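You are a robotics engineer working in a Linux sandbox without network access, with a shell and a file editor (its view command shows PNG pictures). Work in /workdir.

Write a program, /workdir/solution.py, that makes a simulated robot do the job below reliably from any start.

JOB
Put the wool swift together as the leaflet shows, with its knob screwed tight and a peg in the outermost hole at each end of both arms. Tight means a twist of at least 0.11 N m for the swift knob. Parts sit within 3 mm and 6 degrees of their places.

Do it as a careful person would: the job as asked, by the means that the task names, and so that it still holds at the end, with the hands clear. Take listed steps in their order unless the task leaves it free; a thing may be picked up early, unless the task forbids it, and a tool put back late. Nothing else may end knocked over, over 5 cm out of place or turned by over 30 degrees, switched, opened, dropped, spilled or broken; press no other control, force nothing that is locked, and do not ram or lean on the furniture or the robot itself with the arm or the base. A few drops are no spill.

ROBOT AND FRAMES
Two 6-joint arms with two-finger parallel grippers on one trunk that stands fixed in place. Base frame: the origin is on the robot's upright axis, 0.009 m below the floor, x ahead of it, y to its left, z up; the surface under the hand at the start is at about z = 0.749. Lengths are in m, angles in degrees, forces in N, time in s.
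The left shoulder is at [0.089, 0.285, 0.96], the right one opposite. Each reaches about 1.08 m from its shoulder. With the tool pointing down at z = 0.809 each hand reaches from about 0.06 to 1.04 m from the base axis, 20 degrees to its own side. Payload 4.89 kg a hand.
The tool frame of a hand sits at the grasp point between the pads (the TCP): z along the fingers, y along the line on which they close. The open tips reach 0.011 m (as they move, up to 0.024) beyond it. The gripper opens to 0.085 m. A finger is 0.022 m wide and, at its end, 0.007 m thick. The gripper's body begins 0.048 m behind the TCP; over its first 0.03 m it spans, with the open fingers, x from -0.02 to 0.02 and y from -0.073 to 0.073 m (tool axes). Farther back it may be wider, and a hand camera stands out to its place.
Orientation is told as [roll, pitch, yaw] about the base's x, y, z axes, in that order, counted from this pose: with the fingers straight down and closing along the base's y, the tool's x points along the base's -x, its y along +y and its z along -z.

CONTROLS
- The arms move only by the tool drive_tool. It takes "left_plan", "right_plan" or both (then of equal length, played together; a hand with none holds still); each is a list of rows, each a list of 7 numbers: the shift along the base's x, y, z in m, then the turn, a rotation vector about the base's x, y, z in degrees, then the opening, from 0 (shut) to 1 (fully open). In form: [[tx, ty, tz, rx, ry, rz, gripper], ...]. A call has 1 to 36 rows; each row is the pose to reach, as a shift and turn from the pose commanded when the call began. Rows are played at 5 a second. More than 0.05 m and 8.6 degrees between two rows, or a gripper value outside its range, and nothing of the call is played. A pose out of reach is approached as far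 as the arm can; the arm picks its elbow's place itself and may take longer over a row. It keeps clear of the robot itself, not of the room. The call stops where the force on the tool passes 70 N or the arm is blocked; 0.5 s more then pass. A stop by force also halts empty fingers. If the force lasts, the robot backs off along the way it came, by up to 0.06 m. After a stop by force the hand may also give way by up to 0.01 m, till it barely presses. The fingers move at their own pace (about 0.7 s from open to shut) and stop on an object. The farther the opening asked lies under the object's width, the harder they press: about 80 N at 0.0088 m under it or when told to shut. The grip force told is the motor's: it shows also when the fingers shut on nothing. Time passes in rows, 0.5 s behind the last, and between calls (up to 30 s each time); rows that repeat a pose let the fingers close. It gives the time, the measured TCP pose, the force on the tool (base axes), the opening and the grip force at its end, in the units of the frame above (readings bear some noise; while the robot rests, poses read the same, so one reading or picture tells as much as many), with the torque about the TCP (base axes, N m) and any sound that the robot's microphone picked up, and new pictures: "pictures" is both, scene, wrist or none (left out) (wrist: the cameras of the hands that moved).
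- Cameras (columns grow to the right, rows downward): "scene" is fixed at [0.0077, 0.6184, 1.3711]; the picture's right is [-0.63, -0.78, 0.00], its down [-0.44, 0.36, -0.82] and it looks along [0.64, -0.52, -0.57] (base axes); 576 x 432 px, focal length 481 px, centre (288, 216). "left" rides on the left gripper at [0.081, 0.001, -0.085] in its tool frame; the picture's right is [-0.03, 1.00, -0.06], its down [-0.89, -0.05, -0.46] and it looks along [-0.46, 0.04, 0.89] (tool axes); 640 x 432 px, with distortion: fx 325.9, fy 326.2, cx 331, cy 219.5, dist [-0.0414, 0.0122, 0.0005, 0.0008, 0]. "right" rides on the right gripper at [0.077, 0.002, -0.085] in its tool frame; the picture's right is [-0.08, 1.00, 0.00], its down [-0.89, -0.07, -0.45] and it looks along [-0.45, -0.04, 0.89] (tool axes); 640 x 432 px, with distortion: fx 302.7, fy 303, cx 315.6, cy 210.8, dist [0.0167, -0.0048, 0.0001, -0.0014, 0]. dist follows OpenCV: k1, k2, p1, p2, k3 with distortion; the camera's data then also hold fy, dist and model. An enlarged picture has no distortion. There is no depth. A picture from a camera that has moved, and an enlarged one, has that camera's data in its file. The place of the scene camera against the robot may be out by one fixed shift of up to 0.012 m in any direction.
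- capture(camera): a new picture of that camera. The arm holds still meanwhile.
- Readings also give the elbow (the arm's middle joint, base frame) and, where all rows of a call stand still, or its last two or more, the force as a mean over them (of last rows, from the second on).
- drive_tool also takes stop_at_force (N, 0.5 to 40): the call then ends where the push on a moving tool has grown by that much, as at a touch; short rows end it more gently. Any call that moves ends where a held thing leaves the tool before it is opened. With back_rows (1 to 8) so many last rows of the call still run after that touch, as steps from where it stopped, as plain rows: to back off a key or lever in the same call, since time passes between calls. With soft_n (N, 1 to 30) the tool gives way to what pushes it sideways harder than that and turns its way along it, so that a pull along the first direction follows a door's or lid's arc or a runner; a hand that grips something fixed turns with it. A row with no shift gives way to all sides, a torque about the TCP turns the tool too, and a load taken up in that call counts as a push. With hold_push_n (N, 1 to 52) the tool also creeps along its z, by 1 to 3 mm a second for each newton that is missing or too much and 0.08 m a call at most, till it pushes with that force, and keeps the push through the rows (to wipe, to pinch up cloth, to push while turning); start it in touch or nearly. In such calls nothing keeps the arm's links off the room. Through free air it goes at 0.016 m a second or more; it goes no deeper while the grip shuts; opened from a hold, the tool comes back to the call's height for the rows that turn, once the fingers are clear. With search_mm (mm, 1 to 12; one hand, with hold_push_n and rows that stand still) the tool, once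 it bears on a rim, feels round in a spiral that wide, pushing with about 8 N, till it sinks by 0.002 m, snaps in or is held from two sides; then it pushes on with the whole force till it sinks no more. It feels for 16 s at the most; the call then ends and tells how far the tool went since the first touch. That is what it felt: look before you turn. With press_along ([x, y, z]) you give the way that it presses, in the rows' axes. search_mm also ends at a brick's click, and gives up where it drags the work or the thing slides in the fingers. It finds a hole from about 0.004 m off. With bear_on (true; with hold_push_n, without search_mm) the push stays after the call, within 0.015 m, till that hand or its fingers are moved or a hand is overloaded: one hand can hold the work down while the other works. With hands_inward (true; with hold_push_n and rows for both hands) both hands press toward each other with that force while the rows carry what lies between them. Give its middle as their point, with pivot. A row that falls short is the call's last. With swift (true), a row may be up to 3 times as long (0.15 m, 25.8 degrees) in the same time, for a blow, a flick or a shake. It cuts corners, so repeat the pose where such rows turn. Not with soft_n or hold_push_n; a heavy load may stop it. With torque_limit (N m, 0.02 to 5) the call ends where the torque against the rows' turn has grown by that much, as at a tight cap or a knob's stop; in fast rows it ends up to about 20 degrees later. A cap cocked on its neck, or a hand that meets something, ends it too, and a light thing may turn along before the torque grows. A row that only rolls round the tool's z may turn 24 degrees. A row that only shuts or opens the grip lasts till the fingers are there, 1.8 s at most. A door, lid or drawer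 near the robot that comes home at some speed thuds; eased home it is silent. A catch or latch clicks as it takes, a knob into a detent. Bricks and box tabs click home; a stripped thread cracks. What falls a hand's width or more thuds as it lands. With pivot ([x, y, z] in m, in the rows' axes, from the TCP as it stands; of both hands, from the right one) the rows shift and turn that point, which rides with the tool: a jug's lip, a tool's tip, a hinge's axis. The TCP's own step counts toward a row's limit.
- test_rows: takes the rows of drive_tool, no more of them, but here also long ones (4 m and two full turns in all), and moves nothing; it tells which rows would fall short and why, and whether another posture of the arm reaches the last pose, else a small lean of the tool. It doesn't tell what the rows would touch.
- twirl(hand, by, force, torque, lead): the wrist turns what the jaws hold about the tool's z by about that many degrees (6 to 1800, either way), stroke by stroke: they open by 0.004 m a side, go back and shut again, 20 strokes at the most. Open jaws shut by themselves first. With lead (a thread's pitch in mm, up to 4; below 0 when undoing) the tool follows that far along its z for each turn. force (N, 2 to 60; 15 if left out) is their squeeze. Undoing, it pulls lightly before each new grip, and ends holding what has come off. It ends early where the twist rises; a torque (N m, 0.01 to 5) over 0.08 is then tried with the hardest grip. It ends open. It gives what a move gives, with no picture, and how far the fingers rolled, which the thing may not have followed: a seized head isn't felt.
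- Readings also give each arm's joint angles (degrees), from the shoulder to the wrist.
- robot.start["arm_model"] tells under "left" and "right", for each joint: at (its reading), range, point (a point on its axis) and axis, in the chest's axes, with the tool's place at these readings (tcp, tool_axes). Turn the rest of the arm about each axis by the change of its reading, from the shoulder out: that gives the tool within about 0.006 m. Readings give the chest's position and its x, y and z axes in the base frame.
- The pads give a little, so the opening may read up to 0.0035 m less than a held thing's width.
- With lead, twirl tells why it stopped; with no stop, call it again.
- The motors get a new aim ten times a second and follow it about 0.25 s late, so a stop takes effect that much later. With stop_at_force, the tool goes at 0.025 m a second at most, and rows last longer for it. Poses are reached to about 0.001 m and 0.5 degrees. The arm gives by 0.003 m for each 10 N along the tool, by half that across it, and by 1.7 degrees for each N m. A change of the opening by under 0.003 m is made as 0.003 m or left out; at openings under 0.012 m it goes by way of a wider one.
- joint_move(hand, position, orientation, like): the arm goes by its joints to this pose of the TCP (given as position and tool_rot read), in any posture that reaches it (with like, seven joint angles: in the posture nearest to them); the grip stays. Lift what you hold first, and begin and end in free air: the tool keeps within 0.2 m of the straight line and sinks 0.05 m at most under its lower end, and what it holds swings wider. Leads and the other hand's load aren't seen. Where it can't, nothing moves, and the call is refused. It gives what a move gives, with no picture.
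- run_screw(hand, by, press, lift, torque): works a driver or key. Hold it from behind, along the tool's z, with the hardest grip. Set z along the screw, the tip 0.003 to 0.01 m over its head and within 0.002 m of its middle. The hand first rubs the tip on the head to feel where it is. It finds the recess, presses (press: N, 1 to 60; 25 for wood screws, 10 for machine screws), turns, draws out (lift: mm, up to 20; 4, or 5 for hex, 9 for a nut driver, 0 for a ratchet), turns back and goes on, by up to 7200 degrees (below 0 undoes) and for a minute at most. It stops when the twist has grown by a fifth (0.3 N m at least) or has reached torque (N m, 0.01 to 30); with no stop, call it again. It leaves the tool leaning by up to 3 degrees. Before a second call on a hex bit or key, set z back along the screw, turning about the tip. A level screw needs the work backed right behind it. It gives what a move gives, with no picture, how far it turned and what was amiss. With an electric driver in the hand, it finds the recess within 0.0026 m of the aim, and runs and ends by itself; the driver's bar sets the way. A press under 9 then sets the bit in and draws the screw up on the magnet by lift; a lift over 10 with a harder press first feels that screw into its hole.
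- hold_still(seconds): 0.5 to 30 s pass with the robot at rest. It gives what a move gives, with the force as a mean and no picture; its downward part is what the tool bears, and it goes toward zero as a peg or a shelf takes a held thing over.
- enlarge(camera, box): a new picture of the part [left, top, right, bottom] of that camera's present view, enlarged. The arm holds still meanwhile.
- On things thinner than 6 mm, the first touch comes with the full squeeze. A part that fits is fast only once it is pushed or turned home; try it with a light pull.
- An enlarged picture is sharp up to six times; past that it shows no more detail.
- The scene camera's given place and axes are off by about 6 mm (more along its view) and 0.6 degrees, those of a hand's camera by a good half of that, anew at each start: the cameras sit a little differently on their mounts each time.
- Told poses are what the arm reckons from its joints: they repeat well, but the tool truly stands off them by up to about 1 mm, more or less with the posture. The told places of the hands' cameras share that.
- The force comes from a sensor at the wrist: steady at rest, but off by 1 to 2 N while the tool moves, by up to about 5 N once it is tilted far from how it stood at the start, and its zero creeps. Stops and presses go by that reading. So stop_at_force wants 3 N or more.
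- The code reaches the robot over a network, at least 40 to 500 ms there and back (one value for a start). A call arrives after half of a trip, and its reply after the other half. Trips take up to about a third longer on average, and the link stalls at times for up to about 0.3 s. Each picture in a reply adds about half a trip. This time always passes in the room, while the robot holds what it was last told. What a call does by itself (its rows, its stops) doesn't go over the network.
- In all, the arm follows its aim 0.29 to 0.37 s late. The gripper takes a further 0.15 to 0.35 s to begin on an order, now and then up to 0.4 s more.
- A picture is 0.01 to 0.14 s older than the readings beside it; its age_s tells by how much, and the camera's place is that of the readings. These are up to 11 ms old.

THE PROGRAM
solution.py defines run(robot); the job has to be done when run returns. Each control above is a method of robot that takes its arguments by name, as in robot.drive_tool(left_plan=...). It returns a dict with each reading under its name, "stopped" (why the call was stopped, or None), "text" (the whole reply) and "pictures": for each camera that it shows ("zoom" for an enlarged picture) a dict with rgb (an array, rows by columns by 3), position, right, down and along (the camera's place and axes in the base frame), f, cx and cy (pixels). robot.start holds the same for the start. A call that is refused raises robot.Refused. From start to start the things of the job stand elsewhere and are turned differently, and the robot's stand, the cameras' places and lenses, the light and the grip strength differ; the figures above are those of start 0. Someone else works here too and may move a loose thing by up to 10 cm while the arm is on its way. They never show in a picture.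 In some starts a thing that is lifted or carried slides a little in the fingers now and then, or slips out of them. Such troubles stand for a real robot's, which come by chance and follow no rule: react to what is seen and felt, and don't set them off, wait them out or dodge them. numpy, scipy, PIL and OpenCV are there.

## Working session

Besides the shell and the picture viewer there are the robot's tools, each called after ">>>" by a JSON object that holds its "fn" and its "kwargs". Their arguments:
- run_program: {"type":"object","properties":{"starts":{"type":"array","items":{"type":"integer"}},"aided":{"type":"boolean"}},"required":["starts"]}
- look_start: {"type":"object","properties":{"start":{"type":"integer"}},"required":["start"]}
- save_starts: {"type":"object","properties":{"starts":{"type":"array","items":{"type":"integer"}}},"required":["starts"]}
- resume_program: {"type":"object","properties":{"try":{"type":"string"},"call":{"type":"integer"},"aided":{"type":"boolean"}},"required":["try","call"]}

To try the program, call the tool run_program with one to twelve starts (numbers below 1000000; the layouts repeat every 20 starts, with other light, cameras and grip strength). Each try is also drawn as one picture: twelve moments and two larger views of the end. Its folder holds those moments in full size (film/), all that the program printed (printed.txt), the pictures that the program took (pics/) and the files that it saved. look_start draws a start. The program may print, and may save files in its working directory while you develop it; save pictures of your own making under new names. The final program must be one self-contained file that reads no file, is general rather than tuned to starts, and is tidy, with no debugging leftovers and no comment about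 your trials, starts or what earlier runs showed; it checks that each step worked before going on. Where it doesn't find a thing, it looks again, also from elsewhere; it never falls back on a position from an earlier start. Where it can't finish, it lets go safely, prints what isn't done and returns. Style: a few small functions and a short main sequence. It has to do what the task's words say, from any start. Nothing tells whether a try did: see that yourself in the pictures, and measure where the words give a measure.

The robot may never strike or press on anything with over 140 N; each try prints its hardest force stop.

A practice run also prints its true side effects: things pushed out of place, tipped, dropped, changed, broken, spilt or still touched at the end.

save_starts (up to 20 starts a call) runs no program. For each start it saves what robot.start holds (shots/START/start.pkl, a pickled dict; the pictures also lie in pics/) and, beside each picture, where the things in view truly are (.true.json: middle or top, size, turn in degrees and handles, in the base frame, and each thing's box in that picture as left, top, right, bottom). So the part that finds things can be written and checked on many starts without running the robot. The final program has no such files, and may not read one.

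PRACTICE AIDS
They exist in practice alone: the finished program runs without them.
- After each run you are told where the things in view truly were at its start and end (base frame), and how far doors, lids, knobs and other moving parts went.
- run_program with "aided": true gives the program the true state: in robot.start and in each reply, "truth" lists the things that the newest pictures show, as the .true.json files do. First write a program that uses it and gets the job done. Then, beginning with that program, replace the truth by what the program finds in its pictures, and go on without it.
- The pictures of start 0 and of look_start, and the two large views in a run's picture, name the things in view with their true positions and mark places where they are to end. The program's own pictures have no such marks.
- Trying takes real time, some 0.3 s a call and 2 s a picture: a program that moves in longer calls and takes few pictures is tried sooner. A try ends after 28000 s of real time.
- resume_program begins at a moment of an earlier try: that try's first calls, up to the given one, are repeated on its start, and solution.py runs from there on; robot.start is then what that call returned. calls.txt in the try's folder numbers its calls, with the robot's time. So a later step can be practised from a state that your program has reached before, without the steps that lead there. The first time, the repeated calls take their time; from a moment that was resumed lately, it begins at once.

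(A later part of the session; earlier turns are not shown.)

```bash
cd /workdir && cat src/c_fit.py src/d_map.py
```

```text
# ---------------------------------------------------------------- measuring in close-ups

class View:
    """A picture without distortion; mount is the camera's error, shared by all of its pictures."""

    def __init__(self, picture, mount):
        self.picture, self.mount = picture, mount
        self.focal = np.array([picture["f"], picture.get("fy", picture["f"])])
        self.centre = np.array([picture["cx"], picture["cy"]])
        self.rgb = picture["rgb"]
        if "dist" in picture:
            lens = np.vstack([np.column_stack([np.diag(self.focal), self.centre]), UP])
            self.rgb = cv2.undistort(self.rgb, lens, np.array(picture["dist"], float))
        self.smooth = cv2.GaussianBlur(self.rgb.astype(np.float32), (0, 0), 1.0)

    def pose(self):
        axes = np.column_stack([self.picture[name] for name in ("right", "down", "along")])
        return self.picture["position"] + axes @ self.mount[:3] * MM, axes @ spin(self.mount[3:])

    @property
    def eye(self):
        return self.pose()[0]

    def project(self, points):
        eye, axes = self.pose()
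        seen = (points - eye) @ axes
        return self.centre + self.focal * seen[..., :2] / np.maximum(seen[..., 2:], MM)

    def shows(self, pixels, margin=4):
        return np.all((pixels > margin) & (pixels < np.array(self.rgb.shape[1::-1]) - margin), -1)

    def pixels_per_mm(self, point):
        return self.focal[0] * MM / np.linalg.norm(point - self.eye)

    def edge_field(self):
        """Thin edges, as vectors at twice the angle of their normals, so that polarity drops out."""
        gx, gy = (cv2.Sobel(self.smooth, -1, *order) / 8 for order in ((1, 0), (0, 1)))
        field = np.dstack([(gx * gx - gy * gy).sum(2), 2 * (gx * gy).sum(2)])
        field = cv2.GaussianBlur(field, (0, 0), 1.0)
        strength = np.sqrt(np.linalg.norm(field, axis=2))
        floor = 5 * np.median(strength) + 1
        return field / (cv2.dilate(strength, np.ones((7, 7))) ** 2 + floor ** 2)[..., None], floor


def sample(image, pixels):
    flat = pixels.reshape(len(pixels), -1, 2).astype(np.float32)
    return cv2.remap(image, flat, None, cv2.INTER_LINEAR).reshape(*pixels.shape[:-1], -1)


def outline(thing, view):
    """Pixels and normals of the thing's visible edges, and how the pixels follow its nine numbers."""
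    def draw(other):
        return view.project(other.placed(shape(other, view.eye)[0]))
    strokes, inside = shape(thing, view.eye)
    sight = thing.local(view.eye) - strokes[:, 0]
    rays = strokes[:, 0] + np.geomspace(0.002, 0.4, 16)[:, None, None] * sight
    drawn = draw(thing)
    keep = ~inside(rays).any(0) & view.shows(drawn[:, 0])
    along = (drawn[:, 1] - drawn[:, 0])[keep]
    normals = along[:, ::-1] * (1, -1) / (np.linalg.norm(along, axis=1, keepdims=True) + 1e-12)
    slopes = np.stack([(draw(thing.changed(0.01 * step)) - drawn)[keep, 0] * 100 for step in np.eye(9)], -1)
    return drawn[keep, 0], normals, slopes


def search(thing, views, fields, spread):
    """Rough fit: a shrinking swarm of guesses, scored on less and less blurred edges."""
    random = np.random.default_rng(0)
    outlines = [outline(thing, view) for view in views]
    best = np.zeros((1, 9))
    for share in (1, 0.3, 0.15, 0.08, 0.04):
        guesses = best[random.integers(len(best), size=4000)] + random.normal(size=(4000, 9)) * spread * share
        guesses[:len(best)] = best
        score = -0.004 * ((guesses / np.maximum(spread, 1e-6)) ** 2).sum(1)
        for view, field, (pixels, normals, slopes) in zip(views, fields, outlines):
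            if len(pixels):
                blur = max(2.0, 0.15 * share * max(spread[:3].max(), 4) * view.pixels_per_mm(thing.pos))
                doubled = np.column_stack([normals[:, 0] ** 2 - normals[:, 1] ** 2, 2 * normals.prod(1)])
                shifted = pixels + np.tensordot(guesses, slopes, (1, 2))
                found = sample(cv2.GaussianBlur(field, (0, 0), blur), shifted)
                score += (found * doubled).sum(2).mean(1) * blur / 1.5 / len(views)
        best = guesses[np.argsort(-score)[:int(10 + 60 * share)]]
    return best[0]


def nearest_edges(view, pixels, normals, reach, floor):
    """How far along each normal the nearest clear edge lies, in pixels, and how clear it is."""
    steps = np.arange(-int(reach) - 2, int(reach) + 3)
    along = np.arange(-3, 4, 1.5)[:, None] * (normals[:, ::-1] * (1, -1))[:, None, None]
    strips = sample(view.smooth, pixels[:, None, None] + steps[:, None, None] * normals[:, None, None] + along)
    slope = np.linalg.norm(np.gradient(strips.mean(2), axis=1), axis=2)
    before, here, after = slope[:, :-2], slope[:, 1:-1], slope[:, 2:]
    clear = (here >= before) * (here > after) * here ** 2 / (here ** 2 + floor ** 2)
    best = np.argmax(clear * here ** 0.3 * np.exp(-(steps[1:-1] / reach) ** 2), 1)
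    before, here, after, clear = (a[np.arange(len(best)), best] for a in (before, here, after, clear))
    return steps[1:-1][best] + np.clip((after - before) / (4 * here - 2 * before - 2 * after + 1e-6), -1, 1), clear


def fit(thing, views, shift=(0, 0, 0), turn=(0, 0, 0), resize=(0, 0, 0)):
    """Fit the thing's outline to the views, given how far off it may be (mm, degrees, mm).

    Returns the fitted thing and the share of its outline that lies on edges in the worst view.
    """
    spread = np.array([*shift, *turn, *resize], float)
    fields, floors = zip(*(view.edge_field() for view in views))
    change = search(thing, views, fields, spread) / np.maximum(spread, 1e-9)
    for reach_mm in (1.2, 0.9, 0.7, 0.5, 0.5):
        matrix, vector, support = np.eye(9), -change, []
        for view, floor in zip(views, floors):
            pixels, normals, slopes = outline(thing.changed(change * spread), view)
            if len(pixels) < 20:
                return thing, 0.0
            reach = max(2.5, reach_mm * view.pixels_per_mm(thing.pos))
            gaps, clear = nearest_edges(view, pixels, normals, reach, floor / 2)
            weights = clear / (1 + (2.5 * gaps / reach) ** 2) ** 2
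            rows = np.einsum("nk,nkp->np", normals, slopes) * spread
            matrix = matrix + rows.T * weights @ rows / reach ** 2
            vector = vector + rows.T * weights @ gaps / reach ** 2
            support.append(np.mean((clear > 0.4) & (abs(gaps) < 0.6 * reach)))
        change = change + np.linalg.solve(matrix, vector)
    return thing.changed(change * spread), min(support)


# ---------------------------------------------------------------- the table from above

CELL = 2 * MM
GRID = np.dstack(np.meshgrid(np.arange(0.28, 1.12, CELL), np.arange(-0.84, 0.84, CELL), 0.0, indexing="ij"))


def table_colours(view, z, step=1):
    """The view laid on the level z, as log colours less the table's own, and a weight for each cell."""
    points = GRID[::step, ::step] + z * UP
    pixels, rays = view.project(points), points - view.eye
    seen = view.shows(pixels, 10) & ~view.hidden(points)
    colours = np.log(sample(view.rgb, pixels) + 8.0)
    green = seen & (colours[..., 1] > colours[..., 0] + 0.05)
    if green.sum() < 0.1 * seen.sum() + 1:
        return colours * 0, seen * 0.0
    return colours - np.median(colours[green], 0), seen * (rays[..., 2] / np.linalg.norm(rays, axis=2)) ** 12


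def blend(layers, weights):
    return np.einsum("vij...,vij->ij...", layers, weights / (np.sum(weights, 0) + 1e-9))


def table_outline(red, seen):
    green = ndimage.binary_opening(seen & (red < 0.1), iterations=2)
    labels = ndimage.label(green)[0]
    cells = np.argwhere(labels == np.argmax(np.bincount(labels[green], minlength=2)))
    return cv2.fillConvexPoly(np.zeros(red.shape), cv2.convexHull(cells[:, ::-1]), 1) > 0


def parts_level(views):
    """The level at which the views of the things on the table agree best."""
    def disagreement(z):
        colours, weights = map(np.array, zip(*(table_colours(view, z, 2) for view in views)))
        reds, weights = colours[..., 0] - colours[..., 1], (weights > 0.01) * 1.0
        red = blend(reds, weights)
        table = ndimage.binary_erosion(table_outline(red, weights.any(0)), iterations=4)
        return blend(abs(reds - red), weights)[table].mean()
    return min(np.arange(0.725, 0.81, 0.004), key=disagreement)


def template(kind, length):
    """How a thing shows from above: weighted groups of points in the map's layers."""
    half, side = length / 2, SIZES[kind][1] * MM / 2

    def grid(xs, ys):
        return np.array([(x, y, 0) for x in xs for y in ys])

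    def circles(*radii):
        return np.concatenate([ring(radius, 0, 16)[:, 0] for radius in radii])
    if kind == "washer":
        return [("light", circles(0.55 * half, 0.8 * half), 1), ("light", circles(MM), -0.5),
                ("light", circles(1.25 * half), -0.5), ("red", circles(0.7 * half), -1)]
    if kind in ("spacer", "knob"):
        layer = "brown" if kind == "spacer" else "black"
        return [(layer, circles(0.45 * half, 0.75 * half), 1), (layer, circles(1.4 * half), -1)]
    across = np.array([-0.6, 0, 0.6]) * side
    lengthwise = np.linspace(-0.95, 0.95, 20) * half
    return [("wood", grid(lengthwise, across), 1), ("wood", grid(lengthwise, (-side - 0.005, side + 0.005)), -0.7),
            ("wood", grid((0.005 - half, half - 0.005), across), 0.3),
            ("wood", grid((-0.005 - half, half + 0.005), across), -0.3)]


class TableMap:
    """A mosaic of the table top, in which things are found by their colour and outline."""

    def __init__(self, views, z):
        colours, weights = map(np.array, zip(*(table_colours(view, z) for view in views)))
        mosaic = blend(colours, weights)
        red, light = mosaic[..., 0] - mosaic[..., 1], mosaic[..., 1]
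        layers = {"red": np.maximum(red, 0.25), "light": light, "wood": np.clip((red - 0.13) / 0.15, 0, 1),
                  "brown": red - light / 2, "black": np.minimum(red, 0.7 - red) - light}
        self.layers = {name: ndimage.gaussian_filter(layer, 0.7) for name, layer in layers.items()}
        self.table = table_outline(red, weights.any(0))
        steps = ndimage.gaussian_gradient_magnitude(colours, 1, axes=(1, 2))
        self.busy = (blend(np.linalg.norm(steps, axis=3), weights) > 0.07) | (red > 0.25)

    def scores(self, kind, places, yaw, length):
        total = 0
        for layer, points, weight in template(kind, length):
            cells = (places[:, None] + points @ spin(yaw * UP).T - GRID[0, 0]) / CELL
            total = total + weight * sample(self.layers[layer], cells[..., 1::-1]).mean((1, 2))
        return total

    def find(self, kind, others, level):
        """The best match for this kind of thing outside the others, standing on the given level."""
        length, width, height = np.array(SIZES[kind]) * MM
        free = self.table & ndimage.binary_dilation(self.busy, iterations=8) & ~footprints(others, 0.004)
        places = GRID[::2, ::2][free[::2, ::2]][:32000]
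        yaws, lengths = (np.arange(0, 180, 4) if length > width else np.zeros(1)), [length * 0.97]
        for reach in (0.02, 0.004, 0):
            trials = [(self.scores(kind, places, yaw, size), yaw, size) for yaw in yaws for size in lengths]
            scores, yaw, size = max(trials, key=lambda trial: trial[0].max())
            place = places[np.argmax(scores)]
            places = place + box_points((-reach, -reach, 0), (reach, reach, 0), reach / 10 + 1e-6)
            yaws = yaw + np.linspace(-3, 3, 7) * (length > width) * (0.3 + 35 * reach)
            lengths = length * np.linspace(0.88, 1.12, 13)
        thing = Thing.at(kind, place + (level + height) * UP, yaw)
        thing.size[0] = size
        return thing, scores.max()


def footprints(things, margin):
    covered = np.zeros(GRID.shape[:2], bool)
    for thing in things:
        offsets = abs(thing.local(GRID + thing.pos[2] * UP)[..., :2])
        covered |= np.all(offsets < thing.size[:2] / 2 + margin, -1)
    return covered
```

```bash
cd /workdir && cat work/dev.py work/t1.py work/t5.py work/lib0.py solution.py
```

```text
import json,glob,os,sys,pickle,time
from PIL import Image
for f in sorted(glob.glob('/workdir/src/[a-y]_*.py')): exec(compile(open(f).read(),f,'exec'))
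np.set_printoptions(precision=4,suppress=True,linewidth=160)
def load(path,mount=None):
    p=json.load(open(path[:-4]+'.json')); p={k:(np.array(v) if isinstance(v,list) else v) for k,v in p.items()}
    p['rgb']=np.array(Image.open(path).convert('RGB')); return View(p,np.zeros(6) if mount is None else mount)
def overlay(view,*things,gain=1):
    im=np.clip(255*(view.rgb/255.)**(1/gain),0,255).astype(np.uint8).copy()
    for t,c in zip(things,[(255,255,0),(255,0,255),(0,255,255)]):
        for p in outline(t,view)[0]: cv2.circle(im,tuple(int(round(x*8)) for x in p),9,c,-1,cv2.LINE_AA,3)
    return im
def sheet(ims,name,cols=3,w=640):
    ims=[cv2.resize(i,(w,w*435//640),interpolation=cv2.INTER_AREA) for i in ims]
    while len(ims)%cols: ims.append(ims[0]*0)
    Image.fromarray(np.vstack([np.hstack(ims[i:i+cols]) for i in range(0,len(ims),cols)])).save('/workdir/work/'+name+'.png')
exec(open('/workdir/work/dev.py').read())
fs=sorted(glob.glob('runs/011_start0/pics/*zoom.png')); print(len(fs))
M={}
for side,files,P in (('left',fs[1:9],[0.431,0.226,0.7645]),('right',fs[13:21],[0.519,-0.234,0.7685])):
    m=np.zeros(6); vs=[load(f,m) for f in files]; px=[]
    for v in vs:
        t0=time.time(); t,q=fit(Thing.at('hole',P),[v],(6,6,0),resize=(0,0.6,0)); px.append(v.project(t.pos)); print(t.pos,t.size[1],q,round(time.time()-t0,2))
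    def res(x):
        m[:]=x[:6]
        return np.r_[np.concatenate([(v.project(P+x[6:]*MM)-p)/v.pixels_per_mm(np.array(P)) for v,p in zip(vs,px)])/0.1,x[:3]/3,x[3:6]/0.4]
    r=least_squares(res,np.zeros(9)); print(side,r.x,'res mm',r.fun[:16]*0.1,'sd',np.sqrt(np.diag(np.linalg.inv(r.jac.T@r.jac)))); M[side]=r.x[:6]
pickle.dump(M,open('work/m0.pkl','wb'))
exec(open('/workdir/work/dev.py').read())
ims=[]
for s in range(20):
    D=pickle.load(open(f'data/s{s}.pkl','rb')); vs=[]
    for side,p in D['survey']:
        v=View(p,np.zeros(6)); v.hidden=(lambda P,v=v:(P-v.eye)[...,0]>-0.68*(P-v.eye)[...,2]); vs.append(v)
    t0=time.time(); z=parts_level(vs); t1=time.time(); m=TableMap(vs,z); th=[]; out=[]; t2=time.time()
    for k in ['upper arm','upper arm','cross foot','cross foot','peg block','washer','washer','spacer','knob']:
        t,q=m.find(k,th,z-0.018); th.append(t); out.append('%s %.2f/%.0f'%(k[:2],q,t.size[0]*1000))
        if len(th)==7: d=th[5].pos-th[6].pos; th.append(Thing.at('washer rest',(th[5].pos+th[6].pos)/2,bearing(d)))
    nxt=['%.2f'%m.find(k,th,z)[1] for k in ('washer','spacer','knob')]
    print(s,'%.3f'%z,' '.join(out),'next',*nxt,'t %.1f %.1f %.1f'%(t1-t0,t2-t1,time.time()-t2))
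    im=np.dstack([m.layers['wood']*200,m.busy*120+m.table*40,m.busy*120]).astype(np.uint8).copy()
    for t in th:
        c=t.placed(np.array([[-1,-1,0],[1,-1,0],[1,1,0],[-1,1,0]])*t.size/2); c=((c-GRID[0,0])/CELL)[:,1::-1]
        cv2.polylines(im,[np.round(c).astype(np.int32)],True,{'knob':(0,0,255),'spacer':(0,255,0),'peg block':(255,0,255)}.get(t.kind,(255,255,0)),2)
    ims.append(cv2.resize(im[::-1,::-1][50:],None,fx=0.5,fy=0.5,interpolation=cv2.INTER_AREA))
Image.fromarray(np.vstack([np.hstack(ims[i:i+4]) for i in range(0,20,4)])).save('work/o.png')
import numpy as np, json, pickle, cv2
from PIL import Image
from scipy.spatial.transform import Rotation as Rot
R0=np.diag([-1.,1,-1])
def ori(yaw=0,pitch=0,roll=0): return Rot.from_euler('xyz',[roll,pitch,yaw],degrees=True).as_matrix()@R0
class Hand:
    def __init__(s,robot,side):
        s.robot=robot; s.side=side; s.open=min(1,robot.start[side+'_width']/0.085); s.upd(robot.start)
        if robot.start[side+'_finger_force']>5: s.open=0
        pic=robot.start['pictures'].get(side) or robot.capture(camera=side)['pictures'][side]
        s.K=pic
        s.cam_t=s.R.T@(pic['position']-s.p); s.cam_R=s.R.T@np.array([pic['right'],pic['down'],pic['along']]).T
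    def upd(s,r):
        s.r=r; s.p=np.array(r[s.side+'_position']); a=r[s.side+'_tool_rot']; s.R=ori(a[2],a[1],a[0]); s.yaw=a[2]
        s.f=np.array(r[s.side+'_ft_force']); s.w=r[s.side+'_width']; s.tq=np.array(r[s.side+'_wrist_torque'])
        return r
    def go(s,p=None,R=None,open=None,step=0.045,settle=1,**kw):
        d=np.zeros(3) if p is None else np.array(p)-s.p
        rv=np.zeros(3) if R is None else Rot.from_matrix(R@s.R.T).as_rotvec(degrees=True)
        if open is not None: s.open=open
        n=int(max(1,np.ceil(np.linalg.norm(d)/step),np.ceil(np.linalg.norm(rv)/8)))
        rows=[[*map(float,d*(i+1)/n),*map(float,rv*(i+1)/n),float(s.open)] for i in range(n)]
        rows+=[rows[-1]]*settle
        return s.upd(s.robot.drive_tool(**{s.side+'_plan':rows},**kw))
    def cam(s): return s.p+s.R@s.cam_t, s.R@s.cam_R
    def px(s,P):
        c,R=s.cam(); q=R.T@(np.array(P)-c); return np.array([s.K['cx']+s.K['f']*q[0]/q[2],s.K['cy']+s.K['f']*q[1]/q[2]]),q[2]
    def zoom(s,P,half):
        (u,v),d=s.px(P); h=max(36,half*s.K['f']/d); w=h*640/432
        u=np.clip(u,w,640-w); v=np.clip(v,h,432-h)
        return s.robot.enlarge(camera=s.side,box=[int(u-w),int(v-h),int(u+w),int(v+h)])['pictures']['zoom']
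    def say(s,t=''):
        r=s.r; print(t,s.side,'t',r['time_s'],'p',s.p,'rot',r[s.side+'_tool_rot'],'F',s.f,'T',s.tq,'w',s.w,'g',r[s.side+'_finger_force'],'stop',(r['stopped'] or '')[:70])
def things(r,name): return [t for t in r['truth'] if t['name']==name]
def wrap(a,m=360): return (a+m/2)%m-m/2
def u(a): return np.array([np.cos(np.radians(a)),np.sin(np.radians(a)),0])
Z=np.array([0,0,1.])
class W:
    def __init__(s,robot): s.robot=robot; s.tr=robot.capture(camera='scene')['truth']
    def get(s,name,fresh=True):
        if fresh: s.tr=s.robot.capture(camera='scene')['truth']
        x=[t for t in s.tr if t['name']==name]
        if len(x)>=len(s.__dict__.get(name,[])): s.__dict__[name]=x
        return s.__dict__[name]
def travel(H,p,yaw,zs=0.99,open=None):
    H.go([*H.p[:2],max(zs,H.p[2])],settle=0)
    H.go([*p[:2],zs],ori(yaw),open=open,settle=0)
    H.go(p,ori(yaw),step=0.03)
def park(H):
    H.go([*H.p[:2],1.05],settle=0); H.go([0.5,0.55 if H.side=='left' else -0.4,1.05],ori(0))
def pick(H,p,yaw,w):
    travel(H,p+0.04*Z,yaw,open=min(1,(w+0.022)/0.085))
    H.go(p,ori(yaw),stop_at_force=8); H.say('at grasp')
    H.go(open=0,settle=4); H.say('closed')
    H.go(H.p+0.04*Z,step=0.008,pictures='wrist'); H.say('lifted')
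def insert(H,p,yaw,zend,w):
    travel(H,p+0.004*Z,yaw); H.go(p+0.004*Z,ori(yaw),pictures='wrist'); H.say('over')
    H.go(p-0.006*Z,step=0.002,stop_at_force=4); H.say('entered')
    if H.r['stopped']:
        H.go(settle=2,hold_push_n=6,search_mm=4); H.say('search'); print(H.r['text'][:300])
    H.go([*H.p[:2],zend-0.003],step=0.003,stop_at_force=5); H.say('down to %.4f'%zend)
    if H.p[2]>zend+0.002:
        H.go(settle=10,hold_push_n=10,soft_n=2); H.say('push')
def release(H,w):
    H.go(open=(w+0.014)/0.085,settle=3); H.say('open')
    H.go(H.p+0.08*Z,step=0.02,pictures='wrist')
import numpy as np, json, pickle, cv2
from PIL import Image
from scipy.spatial.transform import Rotation as Rot
R0=np.diag([-1.,1,-1])
def ori(yaw=0,pitch=0,roll=0): return Rot.from_euler('xyz',[roll,pitch,yaw],degrees=True).as_matrix()@R0
class Hand:
    def __init__(s,robot,side):
        s.robot=robot; s.side=side; s.open=min(1,robot.start[side+'_width']/0.085); s.upd(robot.start)
        if robot.start[side+'_finger_force']>5: s.open=0
        pic=robot.start['pictures'].get(side) or robot.capture(camera=side)['pictures'][side]
        s.K=pic
        s.cam_t=s.R.T@(pic['position']-s.p); s.cam_R=s.R.T@np.array([pic['right'],pic['down'],pic['along']]).T
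    def upd(s,r):
        s.r=r; s.p=np.array(r[s.side+'_position']); a=r[s.side+'_tool_rot']; s.R=ori(a[2],a[1],a[0]); s.yaw=a[2]
        s.f=np.array(r[s.side+'_ft_force']); s.w=r[s.side+'_width']; s.tq=np.array(r[s.side+'_wrist_torque'])
        return r
    def go(s,p=None,R=None,open=None,step=0.045,settle=1,**kw):
        d=np.zeros(3) if p is None else np.array(p)-s.p
        rv=np.zeros(3) if R is None else Rot.from_matrix(R@s.R.T).as_rotvec(degrees=True)
        if open is not None: s.open=open
        n=int(max(1,np.ceil(np.linalg.norm(d)/step),np.ceil(np.linalg.norm(rv)/8)))
        rows=[[*map(float,d*(i+1)/n),*map(float,rv*(i+1)/n),float(s.open)] for i in range(n)]
        rows+=[rows[-1]]*settle
        return s.upd(s.robot.drive_tool(**{s.side+'_plan':rows},**kw))
    def cam(s): return s.p+s.R@s.cam_t, s.R@s.cam_R
    def px(s,P):
        c,R=s.cam(); q=R.T@(np.array(P)-c); return np.array([s.K['cx']+s.K['f']*q[0]/q[2],s.K['cy']+s.K['f']*q[1]/q[2]]),q[2]
    def zoom(s,P,half):
        (u,v),d=s.px(P); h=max(36,half*s.K['f']/d); w=h*640/432
        u=np.clip(u,w,640-w); v=np.clip(v,h,432-h)
        return s.robot.enlarge(camera=s.side,box=[int(u-w),int(v-h),int(u+w),int(v+h)])['pictures']['zoom']
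    def say(s,t=''):
        r=s.r; print(t,s.side,'t',r['time_s'],'p',s.p,'rot',r[s.side+'_tool_rot'],'F',s.f,'T',s.tq,'w',s.w,'g',r[s.side+'_finger_force'],'stop',(r['stopped'] or '')[:70])
def things(r,name): return [t for t in r['truth'] if t['name']==name]
def wrap(a,m=360): return (a+m/2)%m-m/2
def u(a): return np.array([np.cos(np.radians(a)),np.sin(np.radians(a)),0])
Z=np.array([0,0,1.])
class W:
    def __init__(s,robot): s.robot=robot; s.tr=robot.capture(camera='scene')['truth']
    def get(s,name,fresh=True):
        if fresh: s.tr=s.robot.capture(camera='scene')['truth']
        x=[t for t in s.tr if t['name']==name]
        if len(x)>=len(s.__dict__.get(name,[])): s.__dict__[name]=x
        return s.__dict__[name]
def travel(H,p,yaw,zs=0.99,open=None):
    H.go([*H.p[:2],max(zs,H.p[2])],settle=0)
    H.go([*p[:2],zs],ori(yaw),open=open,settle=0)
    H.go(p,ori(yaw),step=0.03)
def park(H):
    H.go([*H.p[:2],1.05],settle=0); H.go([0.5,0.55 if H.side=='left' else -0.4,1.05],ori(0))
def pick(H,p,yaw,w):
    travel(H,p+0.04*Z,yaw,open=min(1,(w+0.022)/0.085))
    H.go(p,ori(yaw),stop_at_force=8); H.say('at grasp')
    H.go(open=0,settle=4); H.say('closed')
    H.go(H.p+0.04*Z,step=0.008,pictures='wrist'); H.say('lifted')
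def insert(H,p,yaw,zend,w):
    travel(H,p+0.004*Z,yaw); H.go(p+0.004*Z,ori(yaw),pictures='wrist'); H.say('over')
    H.go(p-0.006*Z,step=0.002,stop_at_force=4); H.say('entered')
    if H.r['stopped']:
        H.go(settle=2,hold_push_n=6,search_mm=4); H.say('search'); print(H.r['text'][:300])
    H.go([*H.p[:2],zend-0.003],step=0.003,stop_at_force=5); H.say('down to %.4f'%zend)
    if H.p[2]>zend+0.002:
        H.go(settle=10,hold_push_n=10,soft_n=2); H.say('push')
def release(H,w):
    H.go(open=(w+0.014)/0.085,settle=3); H.say('open')
    H.go(H.p+0.08*Z,step=0.02,pictures='wrist')
def both(robot,L,R,pl,pr,**kw):
    n=int(np.ceil(max(np.linalg.norm(pl-L.p),np.linalg.norm(pr-R.p))/0.048))
    plan={}
    for H,p in ((L,pl),(R,pr)):
        rows=[[*map(float,(p-H.p)*(i+1)/n),0,0,0,1] for i in range(n)]
        plan[H.side+'_plan']=rows+rows[-1:]*2
    r=robot.drive_tool(**plan,**kw); L.upd(r); R.upd(r); return r
def run(robot):
    L=Hand(robot,'left'); R=Hand(robot,'right'); D={'survey':[]}
    for x,y in ((0.46,0.15),(0.46,-0.15),(0.70,-0.15),(0.70,0.15)):
        r=both(robot,L,R,np.array([x,y+0.3,1.12]),np.array([x,y-0.3,1.12]),pictures='wrist')
        for s in ('left','right'): D['survey'].append((s,r['pictures'][s]))
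    y=(robot.start['left_position'][1]+robot.start['right_position'][1])/2
    both(robot,L,R,np.array([0.55,y+0.02,1.15]),np.array([0.5,-0.6,1.1]))
    L.go(R=ori(0,-38)); D['leaflet']=robot.enlarge(camera='left',box=[140,40,500,270])['pictures']['zoom']
    z=robot.enlarge(camera='left',box=[100,100,172,172]); print(z['pictures']['zoom']['rgb'].shape,z['text'])
    pickle.dump(D,open('data.pkl','wb'))
```

View /workdir/start0/pics/000_scene.png

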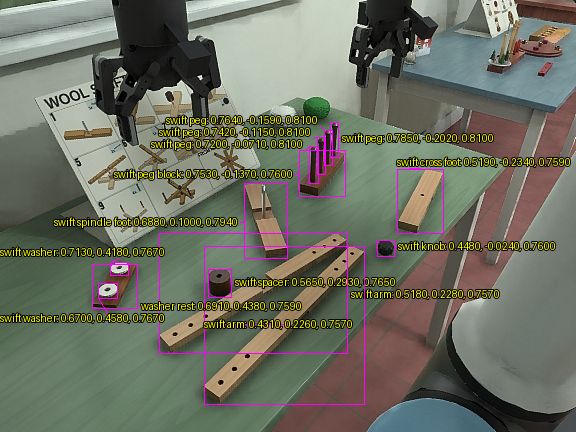

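View /workdir/work/o.png

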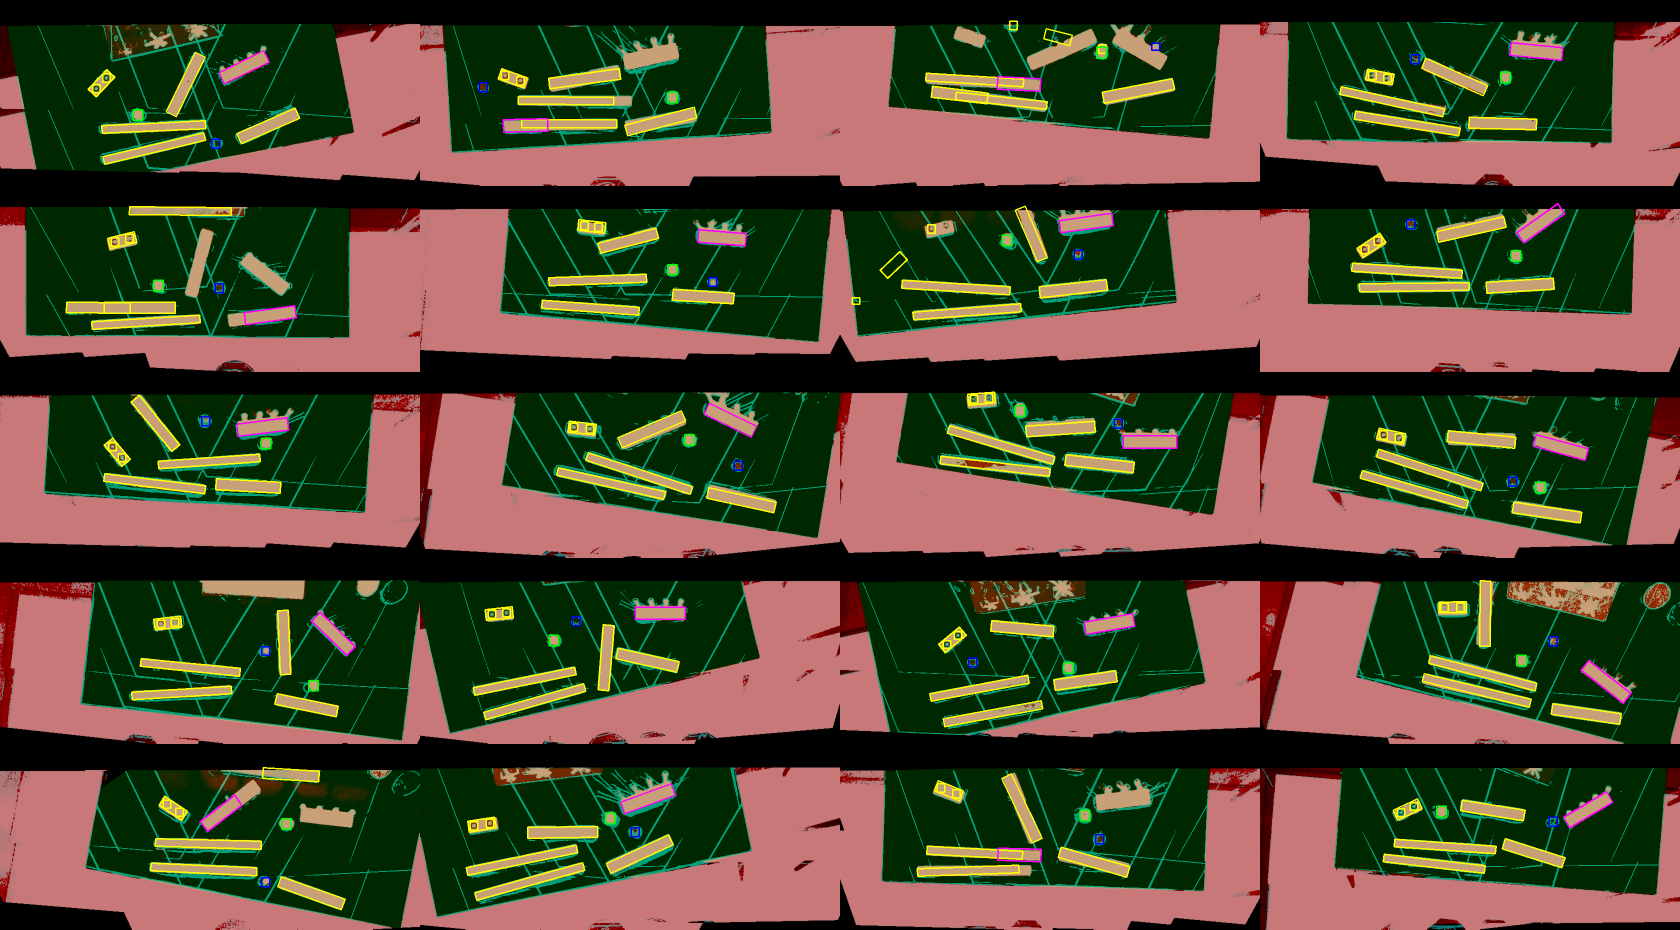

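View /workdir/work/lf.png

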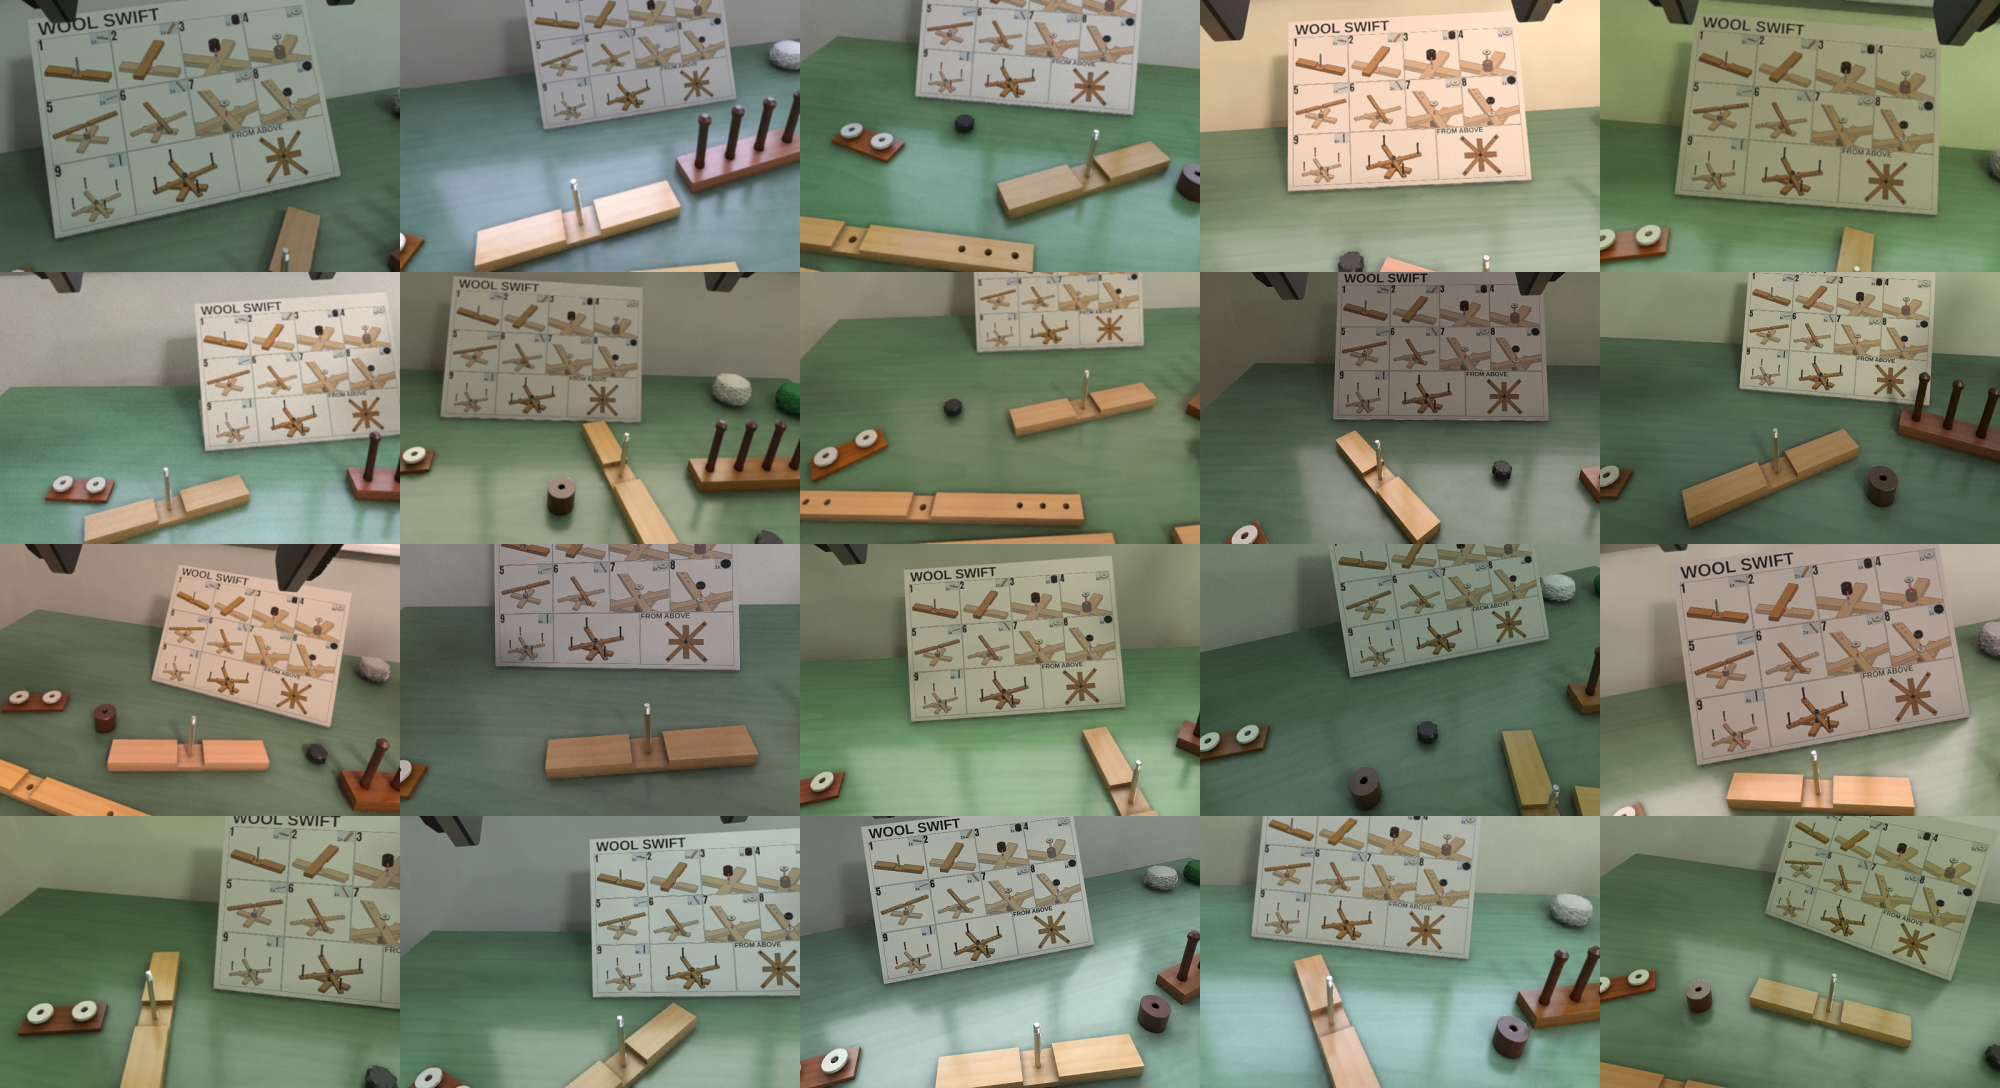

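```bash
cd /workdir && cat start0/pics/000_scene.true.json 2>/dev/null | head -c 6000; ls start0 start0/pics shots/0 shots/0/pics runs; cat work/mos.py
```

```text
runs:
002_start0
003_start0
004_start0
005_start0
006_start0
007_start0
008_start0
009_start0
010_start0
011_start0
011_start1
011_start2
011_start3
011_start4
011_start5
012_start0
012_start1
012_start2
012_start3
012_start4
012_start5
012_start6
012_start7
012_start8
012_start9
013_start10
013_start11
013_start12
013_start13
013_start14
013_start15
013_start16
013_start17
013_start18
013_start19

shots/0:
pics
start.pkl

shots/0/pics:
000_left.json
000_left.png
000_left.true.json
000_right.json
000_right.png
000_right.true.json
000_scene.json
000_scene.png
000_scene.true.json

start0:
pics

start0/pics:
000_left.json
000_left.png
000_right.json
000_right.png
000_scene.json
000_scene.png
import pickle,numpy as np,cv2
from PIL import Image
ims=[];lf=[]
for s in range(20):
    D=pickle.load(open(f'data/s{s}.pkl','rb'))
    xs=np.arange(1.05,0.28,-0.003); ys=np.arange(0.8,-0.7,-0.003)
    X,Y=np.meshgrid(xs,ys,indexing='ij'); P=np.stack([X,Y,X*0+0.76],-1)
    st=[]
    for side,p in D['survey']:
        K=np.array([[p['f'],0,p['cx']],[0,p['fy'],p['cy']],[0,0,1]])
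        im=cv2.undistort(p['rgb'],K,np.array(p['dist'])).astype(np.float32)
        q=(P-p['position'])@np.array([p['right'],p['down'],p['along']]).T
        u=(p['cx']+p['f']*q[...,0]/q[...,2]).astype(np.float32); v=(p['cy']+p['fy']*q[...,1]/q[...,2]).astype(np.float32)
        o=cv2.remap(im,u,v,cv2.INTER_LINEAR); o[(u<5)|(u>634)|(v<5)|(v>235)|(q[...,2]<0)]=np.nan; st.append(o)
    m=np.nan_to_num(np.nanmedian(st,0)).astype(np.uint8)
    cv2.putText(m,str(s),(5,20),0,0.7,(255,255,0),2); ims.append(m)
    lf.append(cv2.resize(D['leaflet']['rgb'][::-1,::-1],(400,272),interpolation=cv2.INTER_AREA))
Image.fromarray(np.vstack([np.hstack(ims[i:i+4]) for i in range(0,20,4)])).save('work/mos.png')
Image.fromarray(np.vstack([np.hstack(lf[i:i+5]) for i in range(0,20,5)])).save('work/lf.png')
```

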